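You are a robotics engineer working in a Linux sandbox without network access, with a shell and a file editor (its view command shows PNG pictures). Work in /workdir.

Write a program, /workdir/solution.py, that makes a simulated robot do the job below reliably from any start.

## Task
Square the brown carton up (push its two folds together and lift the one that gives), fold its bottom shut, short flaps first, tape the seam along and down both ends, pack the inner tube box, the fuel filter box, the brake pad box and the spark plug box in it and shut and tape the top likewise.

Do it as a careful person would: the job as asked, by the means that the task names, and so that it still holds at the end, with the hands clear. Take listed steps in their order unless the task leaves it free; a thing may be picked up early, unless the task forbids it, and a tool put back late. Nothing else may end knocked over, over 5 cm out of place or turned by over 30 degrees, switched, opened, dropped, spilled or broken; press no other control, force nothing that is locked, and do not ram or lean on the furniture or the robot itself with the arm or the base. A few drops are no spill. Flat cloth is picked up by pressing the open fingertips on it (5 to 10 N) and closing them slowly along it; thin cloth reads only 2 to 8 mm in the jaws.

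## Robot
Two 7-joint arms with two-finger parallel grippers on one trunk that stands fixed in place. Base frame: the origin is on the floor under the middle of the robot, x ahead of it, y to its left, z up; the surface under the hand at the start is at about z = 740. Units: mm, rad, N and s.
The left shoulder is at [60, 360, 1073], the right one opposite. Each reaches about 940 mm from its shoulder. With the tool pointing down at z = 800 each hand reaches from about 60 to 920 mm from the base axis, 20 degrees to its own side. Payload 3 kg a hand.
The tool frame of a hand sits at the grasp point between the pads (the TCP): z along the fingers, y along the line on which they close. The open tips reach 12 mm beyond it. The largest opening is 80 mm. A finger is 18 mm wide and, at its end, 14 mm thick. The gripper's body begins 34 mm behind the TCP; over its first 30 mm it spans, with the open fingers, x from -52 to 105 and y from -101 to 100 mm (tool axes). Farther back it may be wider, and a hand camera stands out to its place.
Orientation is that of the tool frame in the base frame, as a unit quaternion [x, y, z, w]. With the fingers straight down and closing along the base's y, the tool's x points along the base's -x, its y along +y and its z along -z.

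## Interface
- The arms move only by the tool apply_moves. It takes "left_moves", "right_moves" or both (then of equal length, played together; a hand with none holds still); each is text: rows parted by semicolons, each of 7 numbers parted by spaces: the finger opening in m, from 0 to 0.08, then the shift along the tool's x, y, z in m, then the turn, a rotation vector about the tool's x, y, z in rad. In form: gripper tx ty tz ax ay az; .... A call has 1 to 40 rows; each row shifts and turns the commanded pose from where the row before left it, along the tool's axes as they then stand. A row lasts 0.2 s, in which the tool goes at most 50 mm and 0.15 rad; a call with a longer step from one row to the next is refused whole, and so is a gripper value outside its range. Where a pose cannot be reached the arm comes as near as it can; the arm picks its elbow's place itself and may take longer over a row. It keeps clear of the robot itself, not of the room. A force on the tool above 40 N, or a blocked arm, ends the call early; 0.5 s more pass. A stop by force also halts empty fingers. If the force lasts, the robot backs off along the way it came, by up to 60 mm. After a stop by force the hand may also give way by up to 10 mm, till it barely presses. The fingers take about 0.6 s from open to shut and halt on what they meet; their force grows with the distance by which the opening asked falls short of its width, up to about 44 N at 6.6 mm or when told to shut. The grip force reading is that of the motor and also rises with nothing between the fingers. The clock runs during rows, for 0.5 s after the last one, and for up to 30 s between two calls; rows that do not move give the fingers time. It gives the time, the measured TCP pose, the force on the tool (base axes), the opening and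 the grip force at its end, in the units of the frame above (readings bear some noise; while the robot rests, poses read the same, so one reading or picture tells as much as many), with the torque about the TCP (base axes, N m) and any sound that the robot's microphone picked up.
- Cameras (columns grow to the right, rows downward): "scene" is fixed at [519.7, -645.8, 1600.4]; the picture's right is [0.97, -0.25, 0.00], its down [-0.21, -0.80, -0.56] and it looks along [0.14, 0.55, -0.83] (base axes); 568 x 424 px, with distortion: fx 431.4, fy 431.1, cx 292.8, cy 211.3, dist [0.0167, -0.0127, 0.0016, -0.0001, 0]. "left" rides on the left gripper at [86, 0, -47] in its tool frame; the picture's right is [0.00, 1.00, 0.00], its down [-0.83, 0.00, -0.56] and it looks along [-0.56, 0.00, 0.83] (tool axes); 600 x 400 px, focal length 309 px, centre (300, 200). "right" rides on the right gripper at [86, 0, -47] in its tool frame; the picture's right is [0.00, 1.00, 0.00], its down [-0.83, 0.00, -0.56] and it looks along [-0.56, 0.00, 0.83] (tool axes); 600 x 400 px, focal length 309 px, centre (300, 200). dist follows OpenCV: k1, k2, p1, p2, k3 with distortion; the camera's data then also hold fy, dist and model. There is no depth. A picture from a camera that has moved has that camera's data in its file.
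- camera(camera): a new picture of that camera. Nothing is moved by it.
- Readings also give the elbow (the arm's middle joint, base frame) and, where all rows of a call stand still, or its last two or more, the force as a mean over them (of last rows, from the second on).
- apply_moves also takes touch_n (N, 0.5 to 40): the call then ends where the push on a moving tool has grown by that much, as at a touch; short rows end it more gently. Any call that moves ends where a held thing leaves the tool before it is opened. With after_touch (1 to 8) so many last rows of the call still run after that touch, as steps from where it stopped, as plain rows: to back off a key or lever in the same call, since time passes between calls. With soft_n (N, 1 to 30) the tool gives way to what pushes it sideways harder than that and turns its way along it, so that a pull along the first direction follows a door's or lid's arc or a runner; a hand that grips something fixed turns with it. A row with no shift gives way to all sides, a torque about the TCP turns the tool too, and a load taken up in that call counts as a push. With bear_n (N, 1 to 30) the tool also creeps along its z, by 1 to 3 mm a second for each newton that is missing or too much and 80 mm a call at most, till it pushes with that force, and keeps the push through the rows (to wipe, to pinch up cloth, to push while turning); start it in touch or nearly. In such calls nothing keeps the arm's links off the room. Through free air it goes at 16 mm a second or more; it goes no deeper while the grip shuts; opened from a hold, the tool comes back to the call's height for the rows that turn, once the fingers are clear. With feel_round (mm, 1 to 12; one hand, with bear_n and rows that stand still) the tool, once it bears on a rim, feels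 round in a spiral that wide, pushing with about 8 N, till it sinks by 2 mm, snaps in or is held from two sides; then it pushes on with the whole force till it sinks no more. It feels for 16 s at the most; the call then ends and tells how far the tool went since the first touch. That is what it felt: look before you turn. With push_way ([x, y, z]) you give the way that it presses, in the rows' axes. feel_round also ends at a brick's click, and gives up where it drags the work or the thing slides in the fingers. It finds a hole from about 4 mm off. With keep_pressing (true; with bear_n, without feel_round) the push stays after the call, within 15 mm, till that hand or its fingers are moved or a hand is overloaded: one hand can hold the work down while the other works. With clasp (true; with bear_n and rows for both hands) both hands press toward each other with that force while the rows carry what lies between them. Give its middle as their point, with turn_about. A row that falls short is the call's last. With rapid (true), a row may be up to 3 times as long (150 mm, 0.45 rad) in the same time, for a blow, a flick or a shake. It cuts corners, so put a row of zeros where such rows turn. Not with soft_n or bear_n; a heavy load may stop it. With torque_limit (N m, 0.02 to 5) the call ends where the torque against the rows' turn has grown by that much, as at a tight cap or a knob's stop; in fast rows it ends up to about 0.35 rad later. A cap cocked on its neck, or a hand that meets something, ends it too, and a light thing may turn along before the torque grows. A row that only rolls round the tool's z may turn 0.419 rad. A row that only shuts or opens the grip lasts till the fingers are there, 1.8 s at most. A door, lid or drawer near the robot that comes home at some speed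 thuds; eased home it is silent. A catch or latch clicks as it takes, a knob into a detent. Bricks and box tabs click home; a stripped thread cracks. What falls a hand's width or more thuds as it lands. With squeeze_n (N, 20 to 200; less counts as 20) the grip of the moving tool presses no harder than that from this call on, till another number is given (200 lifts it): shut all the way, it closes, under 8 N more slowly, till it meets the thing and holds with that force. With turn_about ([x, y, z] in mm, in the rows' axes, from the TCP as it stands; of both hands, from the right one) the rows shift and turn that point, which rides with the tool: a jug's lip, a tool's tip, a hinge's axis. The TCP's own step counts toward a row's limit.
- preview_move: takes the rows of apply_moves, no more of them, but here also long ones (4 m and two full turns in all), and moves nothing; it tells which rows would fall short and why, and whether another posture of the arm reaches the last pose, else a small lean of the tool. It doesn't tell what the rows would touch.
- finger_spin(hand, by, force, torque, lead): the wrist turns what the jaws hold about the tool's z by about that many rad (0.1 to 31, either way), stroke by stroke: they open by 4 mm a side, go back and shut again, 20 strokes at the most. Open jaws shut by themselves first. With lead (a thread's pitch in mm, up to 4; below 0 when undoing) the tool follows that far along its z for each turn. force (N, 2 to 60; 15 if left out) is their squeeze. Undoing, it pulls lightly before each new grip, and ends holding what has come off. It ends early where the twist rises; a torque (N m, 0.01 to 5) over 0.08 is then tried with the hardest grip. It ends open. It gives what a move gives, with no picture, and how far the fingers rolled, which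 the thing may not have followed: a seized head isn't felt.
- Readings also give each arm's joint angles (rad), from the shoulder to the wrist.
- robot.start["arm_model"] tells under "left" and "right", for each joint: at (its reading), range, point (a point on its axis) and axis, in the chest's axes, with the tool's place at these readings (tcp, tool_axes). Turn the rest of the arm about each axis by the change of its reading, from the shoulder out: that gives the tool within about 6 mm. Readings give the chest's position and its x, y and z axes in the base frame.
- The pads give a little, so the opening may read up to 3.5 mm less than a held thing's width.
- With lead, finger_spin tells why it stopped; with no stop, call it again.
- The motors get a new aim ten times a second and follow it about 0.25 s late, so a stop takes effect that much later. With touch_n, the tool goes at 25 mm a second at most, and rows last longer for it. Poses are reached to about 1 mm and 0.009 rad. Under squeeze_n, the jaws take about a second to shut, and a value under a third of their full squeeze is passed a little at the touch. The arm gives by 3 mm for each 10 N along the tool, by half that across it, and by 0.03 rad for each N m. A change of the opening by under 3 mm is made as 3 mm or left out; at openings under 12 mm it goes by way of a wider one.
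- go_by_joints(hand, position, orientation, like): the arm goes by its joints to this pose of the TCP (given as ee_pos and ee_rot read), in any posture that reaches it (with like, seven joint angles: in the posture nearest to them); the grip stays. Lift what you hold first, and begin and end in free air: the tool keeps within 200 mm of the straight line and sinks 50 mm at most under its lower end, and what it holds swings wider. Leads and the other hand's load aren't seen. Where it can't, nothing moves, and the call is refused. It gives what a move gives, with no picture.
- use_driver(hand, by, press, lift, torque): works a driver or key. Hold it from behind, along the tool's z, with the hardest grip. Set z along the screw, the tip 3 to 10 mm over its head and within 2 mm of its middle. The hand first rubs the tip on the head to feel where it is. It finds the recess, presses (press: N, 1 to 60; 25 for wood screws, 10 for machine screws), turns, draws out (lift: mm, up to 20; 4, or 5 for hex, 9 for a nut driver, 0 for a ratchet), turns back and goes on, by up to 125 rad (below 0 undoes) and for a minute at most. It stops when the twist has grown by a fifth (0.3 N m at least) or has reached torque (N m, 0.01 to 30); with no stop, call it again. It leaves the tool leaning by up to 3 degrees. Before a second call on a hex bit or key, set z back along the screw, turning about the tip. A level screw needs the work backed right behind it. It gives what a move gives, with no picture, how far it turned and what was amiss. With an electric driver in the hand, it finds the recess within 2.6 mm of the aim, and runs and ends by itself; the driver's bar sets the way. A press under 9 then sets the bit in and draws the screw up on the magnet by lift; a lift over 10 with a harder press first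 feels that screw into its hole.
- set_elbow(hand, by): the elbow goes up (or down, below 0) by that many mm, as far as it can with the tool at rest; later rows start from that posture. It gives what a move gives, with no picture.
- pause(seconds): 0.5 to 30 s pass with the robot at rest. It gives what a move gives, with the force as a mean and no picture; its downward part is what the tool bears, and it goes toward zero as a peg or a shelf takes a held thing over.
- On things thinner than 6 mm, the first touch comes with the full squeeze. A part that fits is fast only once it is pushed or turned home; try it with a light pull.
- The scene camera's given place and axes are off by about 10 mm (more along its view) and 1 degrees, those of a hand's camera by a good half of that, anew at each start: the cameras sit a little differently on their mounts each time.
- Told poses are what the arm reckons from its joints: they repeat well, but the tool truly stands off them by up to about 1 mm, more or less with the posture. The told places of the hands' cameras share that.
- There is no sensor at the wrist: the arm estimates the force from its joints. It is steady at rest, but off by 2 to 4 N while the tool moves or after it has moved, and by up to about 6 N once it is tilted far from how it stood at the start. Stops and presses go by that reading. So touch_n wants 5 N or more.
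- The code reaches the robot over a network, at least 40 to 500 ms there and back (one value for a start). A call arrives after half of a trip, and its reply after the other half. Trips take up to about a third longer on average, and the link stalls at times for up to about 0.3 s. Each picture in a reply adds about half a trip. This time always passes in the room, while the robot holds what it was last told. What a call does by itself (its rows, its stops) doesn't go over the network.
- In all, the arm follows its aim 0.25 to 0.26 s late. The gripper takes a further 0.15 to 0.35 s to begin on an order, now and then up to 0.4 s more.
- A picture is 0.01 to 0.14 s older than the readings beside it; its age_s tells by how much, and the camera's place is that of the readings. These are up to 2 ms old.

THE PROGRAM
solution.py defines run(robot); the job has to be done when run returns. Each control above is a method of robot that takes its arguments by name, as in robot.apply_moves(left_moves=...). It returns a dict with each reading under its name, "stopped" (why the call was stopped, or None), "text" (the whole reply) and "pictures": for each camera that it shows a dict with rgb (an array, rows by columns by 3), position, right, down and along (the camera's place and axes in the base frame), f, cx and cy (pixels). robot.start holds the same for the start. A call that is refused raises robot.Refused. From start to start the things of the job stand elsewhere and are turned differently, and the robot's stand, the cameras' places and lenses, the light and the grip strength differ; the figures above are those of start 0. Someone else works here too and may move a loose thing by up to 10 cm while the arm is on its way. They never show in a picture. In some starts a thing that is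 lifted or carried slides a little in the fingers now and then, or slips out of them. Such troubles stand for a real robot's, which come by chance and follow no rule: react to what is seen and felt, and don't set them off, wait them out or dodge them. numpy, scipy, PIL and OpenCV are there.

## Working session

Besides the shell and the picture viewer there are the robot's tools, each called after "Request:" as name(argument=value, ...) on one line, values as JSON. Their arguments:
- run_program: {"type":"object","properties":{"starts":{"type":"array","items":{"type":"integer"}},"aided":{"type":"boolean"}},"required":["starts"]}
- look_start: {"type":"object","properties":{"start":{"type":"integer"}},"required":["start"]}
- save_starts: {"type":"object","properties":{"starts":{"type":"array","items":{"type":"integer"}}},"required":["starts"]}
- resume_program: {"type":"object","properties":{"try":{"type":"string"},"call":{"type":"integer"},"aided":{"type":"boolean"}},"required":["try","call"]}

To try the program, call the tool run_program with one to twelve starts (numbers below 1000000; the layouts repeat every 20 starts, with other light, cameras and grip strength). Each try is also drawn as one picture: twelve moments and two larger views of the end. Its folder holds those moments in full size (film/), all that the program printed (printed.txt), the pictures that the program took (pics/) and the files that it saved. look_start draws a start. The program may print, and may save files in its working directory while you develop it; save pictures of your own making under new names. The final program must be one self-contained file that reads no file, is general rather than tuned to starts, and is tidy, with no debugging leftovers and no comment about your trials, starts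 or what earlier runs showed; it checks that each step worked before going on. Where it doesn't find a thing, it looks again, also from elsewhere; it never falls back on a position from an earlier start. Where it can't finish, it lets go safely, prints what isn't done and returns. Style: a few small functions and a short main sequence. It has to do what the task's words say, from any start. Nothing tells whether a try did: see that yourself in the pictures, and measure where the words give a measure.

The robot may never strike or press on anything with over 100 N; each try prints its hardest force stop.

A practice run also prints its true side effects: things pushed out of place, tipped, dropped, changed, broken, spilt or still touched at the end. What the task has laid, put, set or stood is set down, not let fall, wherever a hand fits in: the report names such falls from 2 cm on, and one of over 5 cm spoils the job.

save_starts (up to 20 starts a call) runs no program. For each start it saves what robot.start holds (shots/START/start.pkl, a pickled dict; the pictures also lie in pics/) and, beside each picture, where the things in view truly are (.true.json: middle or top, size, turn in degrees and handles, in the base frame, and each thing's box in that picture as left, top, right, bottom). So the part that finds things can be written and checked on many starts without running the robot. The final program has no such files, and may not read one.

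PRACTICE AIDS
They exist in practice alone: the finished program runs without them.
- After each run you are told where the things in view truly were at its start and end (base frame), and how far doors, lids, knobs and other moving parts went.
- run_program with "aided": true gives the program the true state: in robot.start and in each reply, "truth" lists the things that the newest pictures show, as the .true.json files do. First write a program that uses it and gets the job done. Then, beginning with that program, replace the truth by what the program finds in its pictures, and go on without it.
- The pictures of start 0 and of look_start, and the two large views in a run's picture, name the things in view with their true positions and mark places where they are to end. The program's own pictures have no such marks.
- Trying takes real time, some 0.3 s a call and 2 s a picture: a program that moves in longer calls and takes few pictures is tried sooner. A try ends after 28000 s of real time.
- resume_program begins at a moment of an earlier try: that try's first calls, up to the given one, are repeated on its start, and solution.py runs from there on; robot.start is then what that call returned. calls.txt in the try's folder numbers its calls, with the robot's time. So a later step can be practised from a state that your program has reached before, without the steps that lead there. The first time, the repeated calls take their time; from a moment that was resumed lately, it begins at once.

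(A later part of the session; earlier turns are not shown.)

```bash
cd /workdir && cat build.sh && cat src/a_core.py src/b_things.py
```

```text
#!/bin/bash
# build.sh [experiment [snapshot.pkl]]: solution.py = src/*.py (+ dev/dbg.py + BLOB + experiment)
cd /workdir
if [ -n "$1" ]; then cat src/*.py dev/dbg.py > solution.py
  if [ -n "$2" ]; then python3 -c "import base64,zlib,sys; print('BLOB = %r' % base64.b64encode(zlib.compress(open('$2','rb').read())))" >> solution.py; fi
  cat dev/$1.py >> solution.py
else cat src/*.py > solution.py; fi
python3 -m py_compile solution.py
"""Squares a flat carton up, tapes its bottom, packs four boxes and tapes its top.

Lengths are in mm, angles in degrees (joints in rad), poses are 4 x 4 matrices in the base frame.
"""
import cv2
import numpy as np
from scipy.optimize import least_squares
from scipy.spatial import cKDTree
from scipy.spatial.transform import Rotation

HANDS = ('left', 'right')
SIDE = {'left': 1, 'right': -1}
X, Y, Z = np.eye(3)
TABLE = 740.0


class Trouble(Exception):
    """A step has not worked."""


# ---------------------------------------------------------------- geometry

def unit(v):
    return np.asarray(v, float) / np.linalg.norm(v)


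def sin(deg):
    return np.sin(np.radians(deg))


def cos(deg):
    return np.cos(np.radians(deg))


def rot(vec):
    return cv2.Rodrigues(np.array(vec, float))[0]


def rotvec(R):
    return cv2.Rodrigues(np.ascontiguousarray(R))[0].ravel()


def pose(p=(0, 0, 0), R=np.eye(3)):
    T = np.eye(4)
    T[:3, :3], T[:3, 3] = R, p
    return T


def shift(x=0, y=0, z=0):
    return pose((x, y, z))


def turn(axis, deg):
    return pose(R=rot(np.radians(deg) * np.asarray(axis)))


def inv(T):
    return pose(-T[:3, :3].T @ T[:3, 3], T[:3, :3].T)


def apply(T, points):
    return np.asarray(points, float) @ T[:3, :3].T + T[:3, 3]


def tool(point, along, camera_side, at=(0, 0, 0)):
    """The tool pose that has its point `at` on `point`, with the fingers `along` a direction."""
    z = unit(along)
    x = unit(camera_side - z * (z @ camera_side))
    R = np.column_stack([x, np.cross(z, x), z])
    return pose(np.asarray(point, float) - R @ at, R)


def between(A, B, s):
    R = A[:3, :3] @ rot(s * rotvec(A[:3, :3].T @ B[:3, :3]))
    return pose(A[:3, 3] + s * (B[:3, 3] - A[:3, 3]), R)


def gap(A, B):
    """The distance (mm) and the angle (rad) between two poses."""
    return np.linalg.norm(A[:3, 3] - B[:3, 3]), np.linalg.norm(rotvec(A[:3, :3].T @ B[:3, :3]))


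def raised(T, height):
    return shift(z=max(0, TABLE + height - T[2, 3])) @ T


def together(steps):
    """Both hands' paths from a list of their poses."""
    return {h: [step[h] for step in steps] for h in HANDS}


# ---------------------------------------------------------------- the arms

class Arm:
    """A model of one arm that follows a path as the real one does (damped least squares)."""

    def __init__(self, start, hand):
        model, chest = start['arm_model'][hand], np.array(start['chest position'])
        self.side, self.at = SIDE[hand], np.array(model['at'])
        self.low, self.high = np.array(model['range']).T
        self.points = np.array(model['point']) + chest
        self.axes = np.array([unit(a) for a in model['axis']])
        self.cross = np.array([np.cross(np.eye(3), a) for a in self.axes])
        self.tcp = pose(np.array(model['tcp']) + chest, rot(rotvec(np.array(model['tool_axes']).T)))

    def forward(self, q):
        """The tool's pose and each joint's point and axis."""
        d = (q - self.at)[:, None, None]
        T = np.tile(np.eye(4), (7, 1, 1))
        T[:, :3, :3] += np.sin(d) * self.cross + (1 - np.cos(d)) * self.cross @ self.cross
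        T[:, :3, 3] = self.points - np.einsum('nij,nj->ni', T[:, :3, :3], self.points)
        for i in range(1, 7):
            T[i] = T[i - 1] @ T[i]
        points = np.einsum('nij,nj->ni', T[:, :3, :3], self.points) + T[:, :3, 3]
        return T[6] @ self.tcp, points, np.einsum('nij,nj->ni', T[:, :3, :3], self.axes)

    def solve(self, goal, q, rounds=40, weight=1.0):
        """Joint angles near q for a pose, or None. With weight 0 only the position counts."""
        for _ in range(rounds):
            T, points, axes = self.forward(q)
            miss = np.r_[(goal[:3, 3] - T[:3, 3]) / 300, weight * rotvec(goal[:3, :3] @ T[:3, :3].T)]
            if np.abs(miss).max() < 1e-3:
                return q
            arm = (T[:3, 3] - points) / 300
            J = np.vstack([(axes[:, [1, 2, 0]] * arm[:, [2, 0, 1]] - axes[:, [2, 0, 1]] * arm[:, [1, 2, 0]]).T, weight * axes.T])
            step = J.T @ np.linalg.solve(J @ J.T + 1e-3 * np.eye(6), miss)
            free = (q + step > self.low) & (q + step < self.high)
            if not free.all():
                J = J * free
                step = J.T @ np.linalg.solve(J @ J.T + 1e-3 * np.eye(6), miss)
            q = np.clip(q + step * 0.4 / max(0.4, np.abs(step).max()), self.low, self.high)
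        return None

    def ease(self, q):
        """How far (about in rad) a posture is from joint limits, the table and the trunk."""
        points = self.forward(q)[1]
        elbow, wrist = points[3], points[5]
        return min((q - self.low).min(), (self.high - q).min(), q[3] - 0.6, (elbow[2] - 950) / 250,
                   (self.side * elbow[1] - 60) / 250, (wrist[2] - 850) / 100)

    def follow(self, q, path):
        """The least ease on a path that begins in the posture q (below 0: not all is reached), and the last posture."""
        A, least = self.forward(q)[0], self.ease(q)
        for B in path:
            mm, rad = gap(A, B)
            count = int(max(mm / 60, rad / 0.25)) + 1
            for k in range(1, count + 1):
                q = self.solve(between(A, B, k / count), q, 10)
                if q is None:
                    return -9.0, None
                least = min(least, self.ease(q))
            A = B
        return least, q

    def best_posture(self, path, q, tries=40):
        """The posture in which to begin a path, preferring those near q, and its ease."""
        rng = np.random.default_rng(0)
        seeds = [q] + list(rng.uniform([-1.2, -0.3, -1.2, 1, -2, 0.2, -3.6], [1.2, 1.2, 1.2, 2.8, 2, 2.5, 2], (tries, 7)))
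        found, best = [], (-np.inf, None, -9.0)
        for seed in seeds:
            new = self.solve(path[0], seed)
            if new is not None and all(np.abs(new - old).max() > 0.25 for old in found):
                found.append(new)
                ease = self.follow(new, path[1:])[0]
                score = min(ease, 0.5) - 0.04 * np.abs(new - q).sum()
                if score > best[0]:
                    best = score, new, ease
        return best[1:]

    def above(self, T, height):
        """The pose over T at some height, drawn towards the shoulder as far as the arm's reach asks."""
        T = raised(T, height)
        while True:
            wrist = apply(inv(T), self.points[1]) + 210 * Z
            if np.hypot(np.hypot(*wrist[:2]) - 88, wrist[2]) < 690:
                return T
            T = pose(10 * unit((self.points[1] - T[:3, 3]) * (1, 1, 0))) @ T


class Rig:
    """The robot, with the poses and openings that its hands were last told."""

    def __init__(self, robot):
        self.robot, self.now = robot, robot.start
        self.arm = {h: Arm(robot.start, h) for h in HANDS}
        self.aim = {h: self.pose(h) for h in HANDS}
        self.jaw = {h: min(80.0, self.width(h)) for h in HANDS}

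    def pose(self, hand):
        return pose(self.now[hand + '_ee_pos'], Rotation.from_quat(self.now[hand + '_ee_rot']).as_matrix())

    def joints(self, hand):
        return np.array(self.now[hand + '_joint angles'])

    def force(self, hand):
        return np.array(self.now[hand + '_contact_force'])

    def width(self, hand):
        return self.now[hand + '_gripper_width']

    def rows(self, hand, path):
        rows = []
        for A, B in zip([self.aim[hand]] + path, path):
            D = inv(A) @ B
            rows.append(' '.join('%.6f' % v for v in (self.jaw[hand] / 1000, *D[:3, 3] / 1000, *rotvec(D[:3, :3]))))
        return '; '.join(rows)

    def move(self, step=35, swing=0.13, rest=0, options=None, **paths):
        """Moves one hand or both in step through their poses. Tells whether the move was cut short."""
        paths = {h: list(p) if np.ndim(p) == 3 else [p] for h, p in paths.items()}
        fine = {h: [self.aim[h]] for h in paths}
        for goals in zip(*paths.values()):
            legs = {h: (fine[h][-1], goal) for h, goal in zip(paths, goals)}
            count = int(max(max(mm / step, rad / swing) for mm, rad in (gap(*leg) for leg in legs.values()))) + 1
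            for h, leg in legs.items():
                fine[h] += [between(*leg, k / count) for k in range(1, count + 1)]
        fine = {h: p[1:] + p[-1:] * rest for h, p in fine.items()}
        for first in range(0, len(next(iter(fine.values()))), 40):
            part = {h: p[first:first + 40] for h, p in fine.items()}
            self.now = self.robot.apply_moves(**{h + '_moves': self.rows(h, p) for h, p in part.items()}, **(options or {}))
            cut = self.now['stopped'] or 'out of reach' in self.now['text']
            for h, p in part.items():
                self.aim[h] = self.pose(h) if cut else p[-1]
            if cut:
                return True
        return False

    def go(self, *args, **paths):
        """A move that nothing should cut short."""
        if self.move(*args, **paths):
            raise Trouble(self.now['stopped'] or 'a pose is out of reach')

    def grip(self, squeeze=None, **openings):
        self.jaw.update(openings)
        self.move(options=squeeze and {'squeeze_n': squeeze}, **{h: self.aim[h] for h in openings})

    def hop(self, hand, T, q):
        self.now = self.robot.go_by_joints(hand=hand, position=T[:3, 3].tolist(), like=q.tolist(),
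                                           orientation=Rotation.from_matrix(T[:3, :3]).as_quat().tolist())
        self.aim[hand] = self.pose(hand)

    def swing_to(self, hand, T, q, depth=0):
        """Goes by the joints to the pose T in the posture q, halving the way where the arm refuses."""
        try:
            return self.hop(hand, T, q)
        except self.robot.Refused:
            if depth == 3:
                raise Trouble('the %s arm finds no way' % hand)
        arm = self.arm[hand]
        half = (self.joints(hand) + q) / 2
        level = arm.solve(between(self.aim[hand], T, 0.5), half, weight=0.0)
        half = half if level is None else level
        self.swing_to(hand, arm.forward(half)[0], half, depth + 1)
        self.swing_to(hand, T, q, depth + 1)

    def travel(self, hand, path, height):
        """Goes by way of a safe height to the path's first pose, in a posture that suits all of the path."""
        arm = self.arm[hand]
        self.aim[hand] = self.pose(hand)
        up, over = arm.above(self.aim[hand], height), arm.above(path[0], height)
        ease = arm.follow(self.joints(hand), [up, over] + path)[0]
        q, best = (None, -9) if ease > 0.3 else arm.best_posture([over] + path, self.joints(hand))
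        if max(ease, best) < 0:
            raise Trouble('the %s arm does not reach' % hand)
        if ease > min(best - 0.1, 0.3):
            self.go(48, **{hand: [up, over, path[0]]})
        else:
            self.move(48, **{hand: up})
            self.swing_to(hand, over, q)
            self.go(48, **{hand: path[0]})

    def bring(self, paths, height, jaw):
        """Both hands travel to the start of their paths."""
        self.jaw.update(left=jaw, right=jaw)
        for hand in HANDS:
            self.travel(hand, paths[hand], height)


# ---------------------------------------------------------------- the things
# A shape is a list of convex parts, each given by its corners. Its frame lies on the table.

LONG, SHORT, FLAP, CARD = 210.0, 150.0, 75.0, 3.5
HINGE = {'bottom': 187.0, 'top': 112.5}     # the height of the long flaps' hinges with that side up
BOXES = {'inner tube box': ('blue', (105, 50, 44)), 'fuel filter box': ('green', (75, 42, 40)),
         'brake pad box': ('red', (80, 52, 22)), 'spark plug box': ('yellow', (88, 28, 26))}


def block(xs, ys, zs):
    return np.array([(x, y, z) for x in xs for y in ys for z in zs], float)


def drum(x, y, radius, zs):
    return np.array([(x + radius * cos(a), y + radius * sin(a), z) for a in range(0, 360, 15) for z in zs])


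def box_shape(length, width, height):
    return lambda: [block((-length / 2, length / 2), (-width / 2, width / 2), (0, height))]


def gun_shape():
    """The tape gun on its side, with x from the handle to the roller."""
    return [block((-152.5, -23), (-28.3, -6.3), (16, 41)), drum(36.5, 9.2, 54, (4.5, 53)), drum(141, -50, 12, (2.5, 54))]


def flat_shape():
    """The flat carton, with its frame on the crease that rests on the table and y towards the left fold."""
    return [block((-131, 131), (0, 207), (0, CARD)), block((-131, 131), (-148, 60), (9, 12.7)), block((-128.5, 128.5), (60, 207), (5, 9))]


def standing_shape(side):
    """The carton with its bottom or its top up and x along its long side. Its corners are out of square by the
    skew; the upper flaps (both short ones, the left and the right one) are folded inward by their angles."""
    def shape(skew, short, left, right):
        top = HINGE[side]
        parts = [block((-LONG / 2 - CARD, LONG / 2 + CARD), (-SHORT / 2 - CARD, SHORT / 2 + CARD), (0, top))]
        for s, angle in ((1, left), (-1, right)):
            parts.append(apply(shift(s * LONG / 2, 0, top - CARD) @ turn(Y, -s * short), block((0, s * CARD), (-71, 71), (0, FLAP))))
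            parts.append(apply(shift(0, s * SHORT / 2, top) @ turn(X, s * angle), block((-103, 103), (0, s * CARD), (0, FLAP))))
        return [part @ np.array([[1, 0, 0], [sin(skew), cos(skew), 0], [0, 0, 1]]) for part in parts]
    return shape


def lying_shape(far):
    """The carton on a short wall, leaning to the left by the skew. It reaches `far` beyond its walls' middle."""
    def shape(skew):
        corners = block((-130, far), (-SHORT / 2 - CARD, SHORT / 2 + CARD), (0, LONG + 2 * CARD))
        return [corners @ np.array([[1, 0, 0], [0, 1, 0], [0, sin(skew), cos(skew)]])]
    return shape


def solid(xs, ys, zs, spacing=12):
    """Points all through a block."""
    return block(*(np.linspace(a, b, int(abs(b - a) / spacing) + 2) for a, b in (xs, ys, zs)))


def hand_points(jaw):
    """Points all through a hand, in its tool frame: body, camera, bracket, wrist and fingers."""
    parts = [((-20, 20), (-102, 102), (-105, -34)), ((20, 106), (-12, 12), (-82, -50)), ((-52, -20), (-17, 17), (-82, -46)),
             ((-45, 45), (-45, 45), (-260, -105), 20)]
    for s in (1, -1):
        parts += [((-9, 9), (s * jaw / 2, s * (jaw / 2 + 14)), (-10, 12), 7), ((-10, 10), (s * jaw / 2, s * (jaw / 2 + 25)), (-34, -12), 7)]
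    return np.vstack([solid(*part) for part in parts])


class Thing:
    """A thing on the table. Its state is x, y, yaw and the angles that its shape takes."""

    def __init__(self, name, colour, shape, *state):
        self.name, self.colour, self.shape, self.state = name, colour, shape, np.array(state, float)

    @property
    def frame(self):
        return place(*self.state[:3])

    def become(self, shape, frame, *angles):
        self.shape, self.state = shape, np.r_[frame[:2, 3], np.degrees(np.arctan2(frame[1, 0], frame[0, 0])), angles]

    def parts(self, state=None):
        state = self.state if state is None else state
        T = place(*state[:3])
        return [apply(T, part) for part in self.shape(*state[3:])]


def place(x, y, yaw):
    return pose((x, y, TABLE)) @ turn(Z, yaw)
```

```bash
cd /workdir && cat src/c_poses.py src/f_carton.py src/g_tape.py
```

```text
# ---------------------------------------------------------------- hand poses on the carton
# `rim` is the standing carton's frame at the height of its long flaps' hinges.

# A quarter turn away from the robot: the middle's height before and after, the spot to hold, the hands' lean and slope.
FLIPS = {'stand': (108.5, 130.5, (0, 45), -58, 14), 'tip': (130.5, 108.5, (-30, 20), -58, 0), 'right': (108.5, 59, (-38, 55), -75, 14)}

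# A finger's way round a flap: the flap's angle, the distance from the hinge and the finger's outward lean.
SHORT_ARC = ((-15, 58, 15), (0, 58, 15), (20, 56, 15), (40, 52, 15), (60, 48, 15), (90, 42, 15), (120, 42, 12), (90, 42, 15), (55, 48, 15))
LONG_ARC = ((-15, 58, 20), (0, 58, 20), (20, 56, 20), (40, 52, 25), (60, 48, 30), (75, 46, 30), (88, 46, 30))
SPREAD_ARC = ((-70, 90, 30), (-74, 64, 30), (-56, 58, 30), (-35, 58, 25))


def lifted(poses, mm):
    return {h: shift(z=mm) @ T for h, T in poses.items()}


def station(spot, hand):
    """A pose beside the work spot in which the hand's camera sees a long and a short wall."""
    out = SIDE[hand] * (X * cos(70) + Y * sin(70))
    return tool(spot[:3, 3] + 250 * out + 290 * Z, -Z * cos(14) - out * sin(14), out)


def drag_poses(edge, z):
    """Both hands with their fingertips on top of the flat carton."""
    return {'left': edge @ tool((0, 165, z), -Z * cos(15) - Y * sin(15), Y, at=(-9, 0, 12)),
            'right': edge @ tool((0, -80, z), -Z, -Y, at=(0, 0, 12))}


def fold_poses(edge, left, right, leans=(0, 0), press=0.0):
    """Both hands with the sides of their fingers on the two folds. `edge` is the frame of the crease that rests
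    on the table; the long wall rises from it to the left by the angle `left`, the short one by `right`."""
    skin = CARD * sin((left + right) / 2) - press
    folds = (0, LONG * cos(left) + skin, 5 + LONG * sin(left)), (0, -SHORT * cos(right) - skin, 6 + SHORT * sin(right))
    return {h: edge @ tool(fold, (0, -SIDE[h] * sin(lean), -cos(lean)), SIDE[h] * Y, at=(-9, 0, 8))
            for h, fold, lean in zip(HANDS, folds, leans)}


def opening_stages(edge, spot):
    """The carton opens past square, so that its creases set, on its way to the spot, and lies down there on a
    short wall. Each stage holds the arguments of fold_poses."""
    last = spot @ shift(y=SHORT / 2 + 1)
    stages = [(between(edge, last, (1 - cos(a)) / (1 - cos(66.5))), a, a, [np.clip(0.8 * a - 12, 0, 32)] * 2, max(0, 180 * cos(a) - 165))
              for a in (6, 10, 15, 22, 30, 37, 45, 52, 60, 64, 66.5)]
    return stages + [(last, left, right, (32, lean), 0) for left, right, lean in ((60, 55, 32), (62, 36, 28), (65, 24, 20), (68, 16, 20))]


def flip_poses(flip, here, there, angle, lift, squeeze):
    """Both hands with their fingertips on the long walls, `angle` degrees into a quarter turn from here to there."""
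    before, after, (x, z), lean, slope = FLIPS[flip]
    middle = between(here, there, angle / 90) @ shift(z=before * cos(angle) + after * sin(angle) + lift) @ turn(Y, angle)
    top = X * sin(lean) + Z * cos(lean)
    return {h: middle @ tool((x, s * (SHORT / 2 + CARD - squeeze), z), -s * Y * cos(slope) - top * sin(slope), top, at=(9, 0, 12))
            for h, s in SIDE.items()}


def flip_way(flip, here, there):
    return [flip_poses(flip, here, there, angle, 12, 4) for angle in range(0, 91, 10)] + [flip_poses(flip, here, there, 90, 1, 4)]


def flap_pose(hinge, out, camera_side, angle, radius, lean, finger=0.0):
    """A fingertip (at the tool's y = `finger`) on the outside of a flap that is folded by `angle`."""
    along, face = Z * cos(angle) - out * sin(angle), out * cos(angle) + Z * sin(angle)
    T = tool(hinge + radius * along, -Z * cos(lean) - out * sin(lean), camera_side, at=(0, finger, 5))
    return pose(face * (CARD + np.abs(face @ T[:3, :3]) @ (9, 7, 7))) @ T


def short_flap_poses(rim, *arc):
    """The left hand's inner finger on the near short flap and the right one's on the far one."""
    return {h: rim @ flap_pose(-s * X * LONG / 2 - Z * CARD, -s * X, s * (Y * cos(15) - X * sin(15)), *arc, finger=47)
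            for h, s in SIDE.items()}


def long_flap_pose(rim, hand, *arc):
    s = SIDE[hand]
    return rim @ flap_pose(np.array([12 - 23 * s, s * SHORT / 2, 0]), s * Y, s * Y, *arc)


def short_hold(rim, z):
    """The left hand with a finger on each short flap, clear of the right long flap's way."""
    return rim @ tool((0, 45, z), -Z, Y, at=(0, 0, 12))


def end_hold(rim, z):
    """The left hand with a finger on each long flap, at their near end."""
    return rim @ shift(-75, 0, CARD + z) @ turn(Z, -15) @ turn(Y, -25) @ tool((0, 0, 0), -Z, -X, at=(9, 0, 12))


def side_hold(rim, z):
    """The left hand with a finger on the left long flap, clear of the tape's way."""
    return rim @ shift(z=z) @ flap_pose(np.array([20, SHORT / 2, 0]), Y, -X, 90, 17, 42, finger=-47)


def spread_poses(rim, angle):
    """Both hands on the insides of the long flaps, which are bent outward by `angle`."""
    lean = 15 if angle < 30 else 5
    return {h: rim @ tool((0, s * (SHORT / 2 + 58 * sin(angle)), 58 * cos(angle)), -Z * cos(lean) - s * Y * sin(lean), s * Y, at=(9, 0, 12))
            for h, s in SIDE.items()}


# The gun is held tilted, so that its handle's end rests against the hand's camera and its weight cannot turn it.
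GUN_GRIP = shift(-42, -17, 27) @ turn(Y, -17) @ tool((0, 0, 0), -Z, -X)
ROLLER = np.array([141.5, -48, 29])


def roller_pose(rim, x, z, lean):
    """The right hand with the gun's roller at (x, z) across the seam and the handle leaning towards the robot."""
    return rim @ shift(x, 0, z) @ turn(Y, -lean) @ pose(R=np.column_stack([-Z, X, -Y])) @ pose(-ROLLER) @ GUN_GRIP


# ---------------------------------------------------------------- squaring, turning and folding the carton

def drag(rig, table, there):
    """Both hands press on the flat carton and slide it."""
    edge = table.carton.frame
    rig.bring(together([drag_poses(edge, 80), drag_poses(edge, 9), drag_poses(there, 9)]), 200, jaw=40)
    if table.check(table.carton, *HANDS):
        edge = table.carton.frame
        rig.go(**drag_poses(edge, 28))
        rig.go(6, **drag_poses(edge, 9))
        rig.move(6, 0.03, 2, {'bear_n': 6}, **together([drag_poses(edge, 9)] * 5 + [drag_poses(there, 9)]))
        rig.go(**drag_poses(there, 80))
        table.carton.become(flat_shape, there)
        table.check(table.carton, *HANDS)


def open_up(rig, table):
    """Pushes the flat carton's folds together and lifts them until it has opened. Tells whether it has."""
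    carton, spot = table.carton, level(table.spot)
    edge = carton.frame
    beside = fold_poses(edge, 0, 0, press=-6)
    rig.bring(together([lifted(beside, 80), beside] + [fold_poses(*s) for s in opening_stages(edge, spot)[::2]]), 200, jaw=40)
    if not table.check(carton, *HANDS):
        return False
    edge = carton.frame
    beside = fold_poses(edge, 0, 0, press=-6)
    rig.go(**lifted(beside, 45))
    pushes = [lifted(fold_poses(edge, 0, 0, press=mm), up) for mm, up in ((6, 0), (6, 0), (6, 6), (6, 6), (13, 6), (15, 8))]
    stuck = rig.move(8, **beside) or rig.move(4, **together(pushes)) \
        or rig.move(8, **together([fold_poses(*stage) for stage in opening_stages(edge, spot)]))
    for hand, step in (('right', shift(y=-48, z=24)), ('left', shift(y=36, z=18))):
        rig.move(5, **{hand: shift(z=40) @ rig.aim[hand] if stuck else step @ rig.aim[hand]})
    rig.move(**{h: shift(y=30 * SIDE[h], z=60) @ rig.aim[h] for h in HANDS})
    carton.become(lying_shape(130), spot, 20)
    if table.inspect(*HANDS):
        return True
    carton.become(flat_shape, edge)
    table.check(carton, *HANDS)
    return False


def square_up(rig, table):
    table.spot = plan_spot(table)
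    for attempt in range(6):
        room, there = plan_edge(table)
        mm, rad = gap(there, table.carton.frame)
        if attempt < 3 and mm + 100 * rad > 1 and opening_room(table.room(), table.carton.frame, level(table.spot)) < room - 3:
            drag(rig, table, there)
        elif open_up(rig, table):
            return
    raise Trouble('the carton does not open')


def flip(rig, table, name, there, shape, *angles):
    """Clasps the carton by its long walls and sets it down there, turned by a quarter turn into this shape."""
    carton = table.carton
    for _ in range(3):
        here, before = carton.frame, (carton.shape, carton.frame, *carton.state[3:])
        lean = np.tan(np.radians(carton.state[3])) * (len(carton.state) == 4)
        near = flip_poses(name, here @ shift(y=155 * lean), there, 0, 0, -6 - 30 * abs(lean))
        wide = {h: here @ shift(y=SIDE[h] * (22 + max(0, SIDE[h] * 50 * lean))) @ inv(here) @ T for h, T in near.items()}
        held, way = flip_poses(name, here, there, 0, 0, 4), flip_way(name, here, there)
        rig.bring(together([lifted(wide, 100), wide] + way), 300, jaw=44)
        cut = rig.move(**wide) or rig.move(10, **near) or rig.move(4, **held) \
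            or rig.move(15, 0.08, 0, {'clasp': True, 'bear_n': 14}, **together(way))
        if cut:
            rig.move(5, **{h: rig.aim[h] @ shift(z=-25) for h in HANDS})
        else:
            rig.move(5, **together([flip_poses(name, here, there, 90, 1, squeeze) for squeeze in (-4, -25)]))
        rig.move(**lifted(rig.aim, 60))
        carton.become(shape, there, *angles)
        if table.inspect(*HANDS):
            return
        carton.become(*before)
        if not table.inspect(*HANDS):
            break
    raise Trouble('the carton has not turned over')


def rim_of(table, side):
    return table.carton.frame @ shift(z=HINGE[side])


def crease_short_flaps(rig, table, side):
    """Both short flaps are folded past shut, so that they stay well folded."""
    for _ in range(3):
        arc = [short_flap_poses(rim_of(table, side), *step) for step in SHORT_ARC]
        rig.bring(together([lifted(arc[0], 50)] + arc), HINGE[side] + 140, jaw=80)
        rig.go(**arc[0])
        cut = rig.move(12, **together(arc[1:]))
        rig.move(**lifted(rig.aim, 70))
        table.carton.state[4] = 58
        if not table.inspect(*HANDS):
            raise Trouble('cannot find the carton')
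        if not cut:
            return
    raise Trouble('the short flaps do not fold')


def long_arc(table, side, hand):
    spread = table.carton.state[5 if hand == 'left' else 6] < -12
    return [long_flap_pose(rim_of(table, side), hand, *step) for step in SPREAD_ARC * int(spread) + LONG_ARC]


def fold_long_flaps(rig, table, side):
    """The left hand holds the short flaps down for the right long flap, folds the left one and then holds both."""
    rim, height = rim_of(table, side), HINGE[side] + 130
    left, right = long_arc(table, side, 'left'), long_arc(table, side, 'right')
    rig.jaw.update(left=80, right=40)
    rig.travel('right', [shift(z=40) @ right[0]] + right, height)
    rig.travel('left', [short_hold(rim, 70), short_hold(rim, -2)] + left, height)
    rig.go(12, left=short_hold(rim, -2))
    rig.go(right=right[0])
    rig.go(12, right=right[1:-1])
    rig.go(6, right=right[-1])
    rig.go(left=[short_hold(rim, 60), rim @ shift(y=60) @ inv(rim) @ short_hold(rim, 100)])
    rig.jaw['left'] = 40
    rig.go(left=[raised(left[0], HINGE[side] + 100), left[0]])
    rig.go(12, left=left[1:-1])
    rig.go(6, left=left[-1])
    rig.go(12, left=[left[-3], left[-5], shift(z=70) @ left[-5]])
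    rig.jaw['left'] = 80
    rig.travel('left', [rim @ shift(-20, 70) @ inv(rim) @ end_hold(rim, 100), end_hold(rim, 70), end_hold(rim, -10)], HINGE[side] + 110)
    rig.go(left=end_hold(rim, 70))
    rig.go(12, left=end_hold(rim, 10))
    rig.go(5, left=end_hold(rim, -9))
    rig.go(right=rim @ shift(y=-60, z=80) @ inv(rim) @ rig.aim['right'])
    table.carton.state[4:] = 90
    if not table.inspect('right'):
        raise Trouble('the flaps are not shut')


# ---------------------------------------------------------------- taping

def take_gun(rig, table):
    gun = table.gun
    for _ in range(4):
        rig.jaw['right'] = 60
        rig.travel('right', [shift(z=110) @ gun.frame @ GUN_GRIP, gun.frame @ GUN_GRIP], 280)
        if table.check(gun, 'right'):
            grip = gun.frame @ GUN_GRIP
            rig.go(right=shift(z=40) @ grip)
            if not rig.move(12, right=grip):
                rig.grip(200, right=0)
                if not rig.move(15, right=shift(z=80) @ grip) and 17 < rig.width('right') < 27:
                    return
            rig.grip(right=60)
            rig.move(right=shift(z=110) @ grip)
    raise Trouble('cannot pick the tape gun up')


def put_gun_back(rig, table):
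    grip = table.gun.frame @ GUN_GRIP
    rig.travel('right', [shift(z=90) @ grip, grip], 300)
    rig.move(right=shift(z=25) @ grip)
    rig.move(6, right=shift(z=1) @ grip)
    rig.grip(right=60)
    rig.move(right=shift(z=110) @ grip)
```

```bash
cd /workdir && cat src/d_vision.py src/e_table.py
```

```text
# ---------------------------------------------------------------- seeing

class View:
    """A picture of a hand's camera with its colour masks. `mount` is that camera's error: a shift and a turn."""

    def __init__(self, picture, mount):
        self.mount, self.f, self.centre = mount, picture['f'], np.array([picture['cx'], picture['cy']]) - 0.5
        self.told = pose(picture['position'], np.column_stack([picture[k] for k in ('right', 'down', 'along')]))
        self.rgb = cv2.GaussianBlur(picture['rgb'].astype(np.float32), (0, 0), 0.7)
        light = np.log(self.rgb + 8)
        red, blue = light[..., 0] - light[..., 1], light[..., 2] - light[..., 1]
        teal = np.hypot(red + 0.34, blue - 0.02) < 0.16
        if teal.mean() > 0.03:      # the table's own colour takes the colour cast out
            red, blue = red - np.median(red[teal]) - 0.34, blue - np.median(blue[teal]) + 0.02
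        hue, depth = np.degrees(np.arctan2(blue, red)), np.hypot(red, blue)
        bare = np.hypot(red + 0.34, blue - 0.02) < 0.13
        masks = {'bare': bare, 'any': ~bare,
                 'brown': (hue > -76) & (hue < -40) & (depth > 0.15) & (depth < 0.62),
                 'orange': (hue > -72) & (hue < -45) & (depth > 0.55),
                 'yellow': (hue > -105) & (hue < -74) & (depth > 0.4),
                 'green': (hue > -165) & (hue < -120) & (depth > 0.25) & ~bare,
                 'red': (np.abs(hue) < 18) & (depth > 0.25),
                 'blue': (hue > 105) & (hue < 155) & (blue > 0.22)}
        self.masks = {name: mask.astype(np.float32) for name, mask in masks.items()}

    def camera(self, mount=None):
        mount = self.mount if mount is None else mount
        return self.told @ pose(mount[:3], rot(np.radians(mount[3:])))

    def project(self, points, mount=None):
        seen = apply(inv(self.camera(mount)), points)
        return self.centre + self.f * seen[..., :2] / np.maximum(seen[..., 2:], 1)

    def read(self, image, pixels):
        """The image's values at these pixels; not a number outside the picture."""
        grid = np.clip(pixels, -9, 9999).astype(np.float32).reshape(-1, pixels.shape[-2], 2)
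        values = cv2.remap(image, grid, None, cv2.INTER_LINEAR, borderValue=(np.nan,) * 3)
        return values.reshape(pixels.shape[:-1] + image.shape[2:])

    def body(self, thing):
        """The mask that is true all over a thing: printed ones are whatever is not the table."""
        return self.masks['brown' if thing.colour == 'brown' else 'any']

    def outline(self, parts, spacing=5):
        """Points along the outline of some parts, as weights of their corners, with the outward normals."""
        pixels = self.project(np.vstack(parts))
        cover, weights, normals, first = np.zeros(self.rgb.shape[:2], np.uint8), [], [], 0
        for part in parts:
            own = np.clip(pixels[first:first + len(part)], -3000, 3000)
            hull = first + cv2.convexHull(own.astype(np.float32), returnPoints=False).ravel()
            cv2.fillConvexPoly(cover, np.round(own[hull - first]).astype(np.int32), 1)
            first += len(part)
            for a, b in zip(hull, np.roll(hull, -1)):
                run = pixels[b] - pixels[a]
                count = min(80, int(np.hypot(*run) / spacing + 0.6))
                for share in (np.arange(count) + 0.5) / max(count, 1):
                    weights.append(np.bincount([a, b], [1 - share, share], len(pixels)))
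                    normals.append(unit((run[1], -run[0])))
        weights, normals = np.reshape(weights, (-1, len(pixels))), np.reshape(normals, (-1, 2))
        if not len(weights):
            return weights, normals
        clear = self.read(cover.astype(np.float32), self.project(weights @ np.vstack(parts)) + 2.5 * normals) < 0.1
        return weights[clear], normals[clear]

    def edges(self, thing, reach):
        """The thing's edges within `reach` pixels of its outline: the outline's weights and normals, where each
        edge was found, and the number of points at which the picture speaks against the outline."""
        parts = thing.parts()
        weights, normals = self.outline(parts)
        if not len(weights):
            return weights, normals, normals, 0
        pixels, steps = self.project(weights @ np.vstack(parts)), np.arange(-reach - 4, reach + 5)
        lines = pixels[:, None] + steps[:, None] * normals[:, None]
        body, rows = self.read(self.body(thing), lines), np.arange(len(lines))[:, None]
        drop = np.nan_to_num(body[:, 1:-7] + body[:, 2:-6] - body[:, 6:-2] - body[:, 7:-1]) / 2
        best = np.argmax(drop - 0.3 * np.abs(steps[4:-4]) / reach, 1)[:, None]
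        slope = np.nan_to_num(np.square(np.diff(self.read(self.rgb, lines), axis=1)).sum(2))
        near = best + np.arange(1, 7)
        sharp = slope[rows, near] ** 2 + 1e-6
        offset = (sharp * (steps[near] + 0.5)).sum(1) / sharp.sum(1)
        found = drop[rows, best][:, 0] > 0.6
        inside, outside = self.read(self.masks['bare'], pixels - 4 * normals), self.read(self.masks[thing.colour], pixels + 4 * normals)
        against = np.sum(~found & ((inside > 0.5) | (outside > 0.5)))
        return weights[found], normals[found], (pixels + offset[:, None] * normals)[found], against


def refine(things, views, reaches=(9, 5, 3), mounts=()):
    """Fits the things' outlines to the edges in the views; the mounts that are given are fitted along with them."""
    unknowns = [thing.state for thing in things] + list(mounts)
    first, cuts = np.concatenate(unknowns), np.cumsum([len(u) for u in unknowns])[:-1]
    prior = np.concatenate([thing.state for thing in things] + [0 * m for m in mounts])
    spread = np.concatenate([np.full(len(thing.state), 30.0) for thing in things] + [[3, 3, 6, 0.3, 0.3, 0.3]] * len(mounts))

    def misses(values):
        for unknown, value in zip(unknowns, np.split(values, cuts)):
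            unknown[:] = value
        corners = {thing: np.vstack(thing.parts()) for thing in things}
        return np.concatenate([((view.project(weights @ corners[thing]) - pixels) * normals).sum(1)
                               for thing, view, weights, normals, pixels, _ in edges] + [(values - prior) / spread])

    for reach in reaches:
        edges = [(thing, view, *view.edges(thing, reach)) for thing in things for view in views]
        first = least_squares(misses, first, loss='cauchy', f_scale=reach / 4, x_scale=spread, max_nfev=8, diff_step=None).x
        misses(first)


def agreement(thing, views):
    """The share of the thing's outline that the views bear out."""
    edges = [view.edges(thing, 2) for view in views]
    found, against = sum(len(e[0]) for e in edges), sum(e[3] for e in edges)
    return found / (found + against + 6)


def rough_states(thing, views, span, yaws):
    """The states within `span` of the present one, best first, in which the thing's outline best fits the masks."""
    steps = np.linspace(-span, span, 2 * min(14, int(span / 3)) + 1)
    shifts = block(steps, steps, [0])
    ranked = []
    for yaw in yaws:
        state = thing.state + np.eye(len(thing.state))[2] * yaw
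        parts, score = thing.parts(state), np.zeros(len(shifts))
        for view in views:
            weights, normals = view.outline(parts, 12)
            if len(weights):
                pixels = view.project(weights @ np.vstack(parts) + shifts[:, None])
                for depth in (2, 5, 9):
                    drop = view.read(view.body(thing), pixels - depth * normals) - view.read(view.body(thing), pixels + depth * normals)
                    own = view.read(view.masks[thing.colour], pixels - depth * normals)
                    score += np.nan_to_num(drop + 0.3 * own).sum(1)
        state[:2] += shifts[np.argmax(score), :2]
        ranked.append((score.max(), state))
    return [state for _, state in sorted(ranked, key=lambda entry: -entry[0])]


def search(thing, views, span, yaws):
    """Looks for a thing around its state and tells how well the best fit agrees with the views."""
    fits = []
    for state in rough_states(thing, views, span, yaws)[:2]:
        thing.state = state
        refine([thing], views)
        fits.append((agreement(thing, views), thing.state))
    fit, thing.state = max(fits, key=lambda entry: entry[0])
    return fit


CELL = 5
GRID = np.stack(np.meshgrid(np.arange(150, 1150, CELL), np.arange(-1000, 550, CELL), [TABLE], indexing='ij'), -1)[:, :, 0]


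def top_view(views, colour, height=0):
    """For each cell of the table: in how many views a colour shows at that height, and how many views show the cell."""
    values = np.array([view.read(view.masks[colour], view.project(GRID + height * Z)) for view in views])
    return np.nansum(values, 0), np.isfinite(values).sum(0)


def share(views, colour, height, size):
    """The share of a colour in the square of that size around each cell."""
    count, seen = top_view(views, colour, height)
    return cv2.blur(count / np.maximum(seen, 1), (int(size / CELL),) * 2)


def footprint(parts):
    cells = np.zeros(GRID.shape[:2], np.uint8)
    for part in parts:
        corners = np.round((part[:, 1::-1] - GRID[0, 0, 1::-1]) / CELL * 4).astype(np.int32)
        cv2.fillConvexPoly(cells, cv2.convexHull(corners), 1, shift=2)
    return cells > 0


def grown(cells, mm):
    return cv2.distanceTransform((~cells).astype(np.uint8), cv2.DIST_L2, 5) * CELL <= mm


def table_top(views):
    """The cells that are seen bare, and the table: the convex area around the large patches of them."""
    bare = cv2.morphologyEx((top_view(views, 'bare')[0] > 0.7).astype(np.uint8), cv2.MORPH_OPEN, np.ones((3, 3)))
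    _, patches, stats, _ = cv2.connectedComponentsWithStats(bare)
    bare = (patches > 0) & (stats[patches, cv2.CC_STAT_AREA] > 600)
    if not bare.any():
        raise Trouble('the table is not in view')
    return bare, footprint([GRID[bare]])


def find(thing, views, area):
    """Looks for a thing all over an area, beginning where its colours are thickest."""
    if thing.colour == 'brown':
        score, middle, yaws = share(views, 'brown', 10, 280), (0, 30), range(-42, 43, 7)
    elif thing.colour == 'orange':
        score, middle, yaws = share(views, 'orange', 53, 110) * share(views, 'blue', 53, 60), (38, 8), range(-70, 71, 7)
    else:
        score, middle, yaws = share(views, thing.colour, 25, 60), (0, 0), range(-90, 90, 12)
    score, best = score * area, (0.0, thing.state)
    for _ in range(3):
        if best[0] < 0.7 and score.max() > 0.01:
            spot = GRID.reshape(-1, 3)[np.argmax(score)]
            score[np.linalg.norm(GRID - spot, axis=2) < 80] = 0
            thing.state = np.r_[spot[:2] - middle, 0]
            best = max(best, (search(thing, views, 45, yaws), thing.state), key=lambda entry: entry[0])
    fit, thing.state = best
    return fit


# ---------------------------------------------------------------- what is where

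SURVEY = [{h: tool((570, y, TABLE + 380), (-sin(15), 0, -cos(15)), -X) for h, y in zip(HANDS, (-40, -420))},
          {h: tool((600, y, TABLE + 330), (0, SIDE[h] * sin(18), -cos(18)), SIDE[h] * Y) for h, y in zip(HANDS, (70, -530))},
          {h: tool((560, y, TABLE + 190), -Z, SIDE[h] * Y - 0.5 * X) for h, y in zip(HANDS, (-60, -440))}]


def stacked(cells, height, spacing):
    return (GRID[cells] + np.arange(height, 0, -spacing)[:, None, None] * Z).reshape(-1, 3)


class Table:
    """The table and the things on it, as the hands' cameras show them."""

    def __init__(self, rig):
        self.rig, self.mounts = rig, {h: np.zeros(6) for h in HANDS}
        self.carton, self.gun = Thing('carton', 'brown', flat_shape, 0, 0, 0), Thing('tape gun', 'orange', gun_shape, 0, 0, 0)
        self.boxes = [Thing(name, colour, box_shape(*size), 0, 0, 0) for name, (colour, size) in BOXES.items()]
        self.loose = [self.gun] + self.boxes
        self.area = self.other = self.spot = None

    def look(self, *hands):
        return [View(self.rig.robot.camera(camera=h)['pictures'][h], self.mounts[h]) for h in hands]

    def survey(self):
        """Finds all things, the table's outline and whatever else stands on it, and calibrates the cameras."""
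        things, views = [self.carton] + self.loose, []
        for offset in ((0, 0, 0), (-90, 40, 20), (60, -40, 40)):
            for poses in SURVEY:
                self.rig.move(48, **{h: shift(*offset) @ T for h, T in poses.items()})
                views = views[-5:] + self.look('left')
                views = views[-5:] + self.look('right')
            bare, self.area = table_top(views)
            rest = self.area & (GRID[..., 1] > -800)
            for thing in things:
                find(thing, views, rest)
                rest &= ~grown(footprint(thing.parts()), 10)
            refine(things, views, (12, 8, 5, 3), list(self.mounts.values()))
            missing = [thing.name for thing in things if agreement(thing, views) < 0.65]
            if not missing:
                break
        else:
            raise Trouble('cannot find the ' + ', the '.join(missing))
        known = grown(footprint(self.carton.parts()), 12) | grown(footprint(sum((t.parts() for t in self.loose), [])), 30)
        other = self.area & ~bare & ~known & (top_view(views, 'bare')[1] > 1)
        other = cv2.morphologyEx(other.astype(np.uint8), cv2.MORPH_OPEN, np.ones((7, 7))) > 0
        self.other = stacked(other & grown(~other, 10), 270, 10)

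    def room(self, *ignored):
        """A function that tells how far some points stay from the things on the table, up to 25 mm."""
        parts = [part for thing in self.loose if thing not in ignored for part in thing.parts()]
        tree = cKDTree(np.vstack([self.other] + [stacked(footprint([part]), part[:, 2].max() - TABLE, 6) for part in parts]))
        return lambda points: min(25.0, tree.query(points, distance_upper_bound=25)[0].min())

    def overhang(self, points):
        """How far some points lie beyond the table's outline."""
        cells = np.clip(np.round((points[:, :2] - GRID[0, 0, :2]) / CELL).astype(int), 0, np.array(self.area.shape) - 1)
        return CELL * cv2.distanceTransform((~self.area).astype(np.uint8), cv2.DIST_L2, 3)[tuple(cells.T)].max()

    def track(self, thing, views):
        """Brings a thing's state up to date. Tells whether the views show the thing."""
        before = thing.state.copy()
        refine([thing], views, (14, 8, 4, 3))
        if agreement(thing, views) < 0.7:
            thing.state = before.copy()
            if search(thing, views, 120, range(-36, 37, 9)) < 0.6:
                thing.state = before
                return False
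        return True

    def check(self, thing, *hands):
        """Looks at a thing from where the hands are and, failing that, from elsewhere. Tells whether it was
        found where it was thought to be, with the hands unmoved."""
        before = thing.frame
        if self.track(thing, self.look(*hands)):
            mm, rad = gap(before, thing.frame)
            return mm < 12 and rad < 0.12
        views = []
        for poses in SURVEY[:2]:
            for hand in hands:
                self.rig.travel(hand, [poses[hand]], 330)
            views += self.look(*hands)
        if not self.track(thing, views) and (thing is self.carton or find(thing, views, self.area) < 0.6):
            raise Trouble('cannot find the ' + thing.name)
        return False

    def inspect(self, *hands):
        """The hands go to their stations and look at the carton. Tells whether it has the shape that it should have."""
        for hand in hands:
            self.rig.travel(hand, [station(self.spot, hand)], 290)
        return self.track(self.carton, self.look(*hands))


# ---------------------------------------------------------------- planning

def swept(steps, jaw):
    """The points that the hands pass through in some steps."""
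    hand = hand_points(jaw)
    return np.vstack([apply(T, hand) for poses in steps for T in poses.values()])


def thinned(points, spacing=8):
    return points[np.unique(np.round(points / spacing), axis=0, return_index=True)[1]]


def level(frame):
    """The frame turned to face the robot squarely."""
    return pose(frame[:3, 3])


def work_points():
    """The space that the carton, the hands and the gun take up around the work spot, in its frame."""
    spot, lying = np.eye(4), turn(Z, -WORK_YAW)
    steps = [flip_poses(flip, *ends, angle, 0, squeeze) for flip, ends in (('stand', (lying, spot)), ('tip', (spot, lying)), ('right', (lying, spot)))
             for angle, squeeze in ((0, -30), (0, 4), (45, 4), (90, 4), (90, -25))]
    steps.append({'left': shift(y=70) @ flip_poses('stand', lying, spot, 0, 0, -30)['left']})
    carton = [solid((-109, 109), (-79, 79), (0, 260)), apply(lying, solid((-135, 135), (-79, 79), (0, 260))), solid((109, 232), (-30, 30), (100, 260))]
    points = thinned(np.vstack([swept(steps, 44)] + carton))
    return points[(points[:, 2] < 85) | (points[:, 0] > 120)]


WORK_YAW = 20


def plan_spot(table):
    """The work spot: both arms reach it for all steps, and it has the most room."""
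    room, points, options = table.room(), work_points(), []
    for x in range(480, 621, 10):
        for reach in range(715, 776, 10):
            spot = place(x, 360 - np.sqrt(reach ** 2 - (x - 60) ** 2), WORK_YAW)
            strain = abs(reach - 745) / 10 + abs(x - 545) / 30 + table.overhang(apply(level(spot), [(-105, 0, 0)])) / 2
            options.append((min(room(apply(spot, points)), 12) - strain, len(options), spot))
    return max(options)[2]


def opening_room(room, edge, spot):
    """The room that the hands and the carton have while it is opened from this place."""
    stages = opening_stages(edge, spot)[::2]
    hands = swept([fold_poses(edge, 0, 0, press=-7)] + [fold_poses(*stage) for stage in stages], 40)
    walls = [apply(T @ turn(X, angle), solid((-131, 131), (0, length), (0, 0)))
             for T, left, right, _, _ in [(edge, 0, 0, 0, 0)] + stages for angle, length in ((left, LONG), (-right, -SHORT))]
    points = np.vstack([hands] + walls)
    return room(points[points[:, 2] < TABLE + 85])


def plan_edge(table):
    """The place for the flat carton that leaves room to open it and takes the least dragging."""
    room, edge, options = table.room(), table.carton.frame, []
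    card = solid((-131, 131), (-SHORT, LONG), (8, 8))
    least = min(room(apply(edge, card)), 8) - 2
    yaw = table.carton.state[2]
    moves = [(x, y, a) for x in range(-120, 61, 15) for y in range(-90, 91, 15) for a in (0, -yaw / 2, -yaw, -10, 10)]
    for x, y, a in sorted(moves, key=lambda m: np.linalg.norm(np.multiply(m, (1, 1, 3)))):
        there = shift(x, y) @ edge @ turn(Z, a)
        stretch = np.linalg.norm(apply(there, (0, LONG, 0))[:2] - (60, 360))
        if stretch < 765 and table.overhang(apply(there, [(-70, -SHORT, 0), (-70, LONG, 0)])) < 25 \
                and min(room(apply(between(edge, there, s), card)) for s in (0.3, 0.6, 1)) > least:
            options.append((opening_room(room, there, level(table.spot)), -len(options), there))
            if options[-1][0] > 7 or len(options) > 150:
                break
    if not options:
        raise Trouble('there is no room for the carton')
    return max(options)[::2]
```

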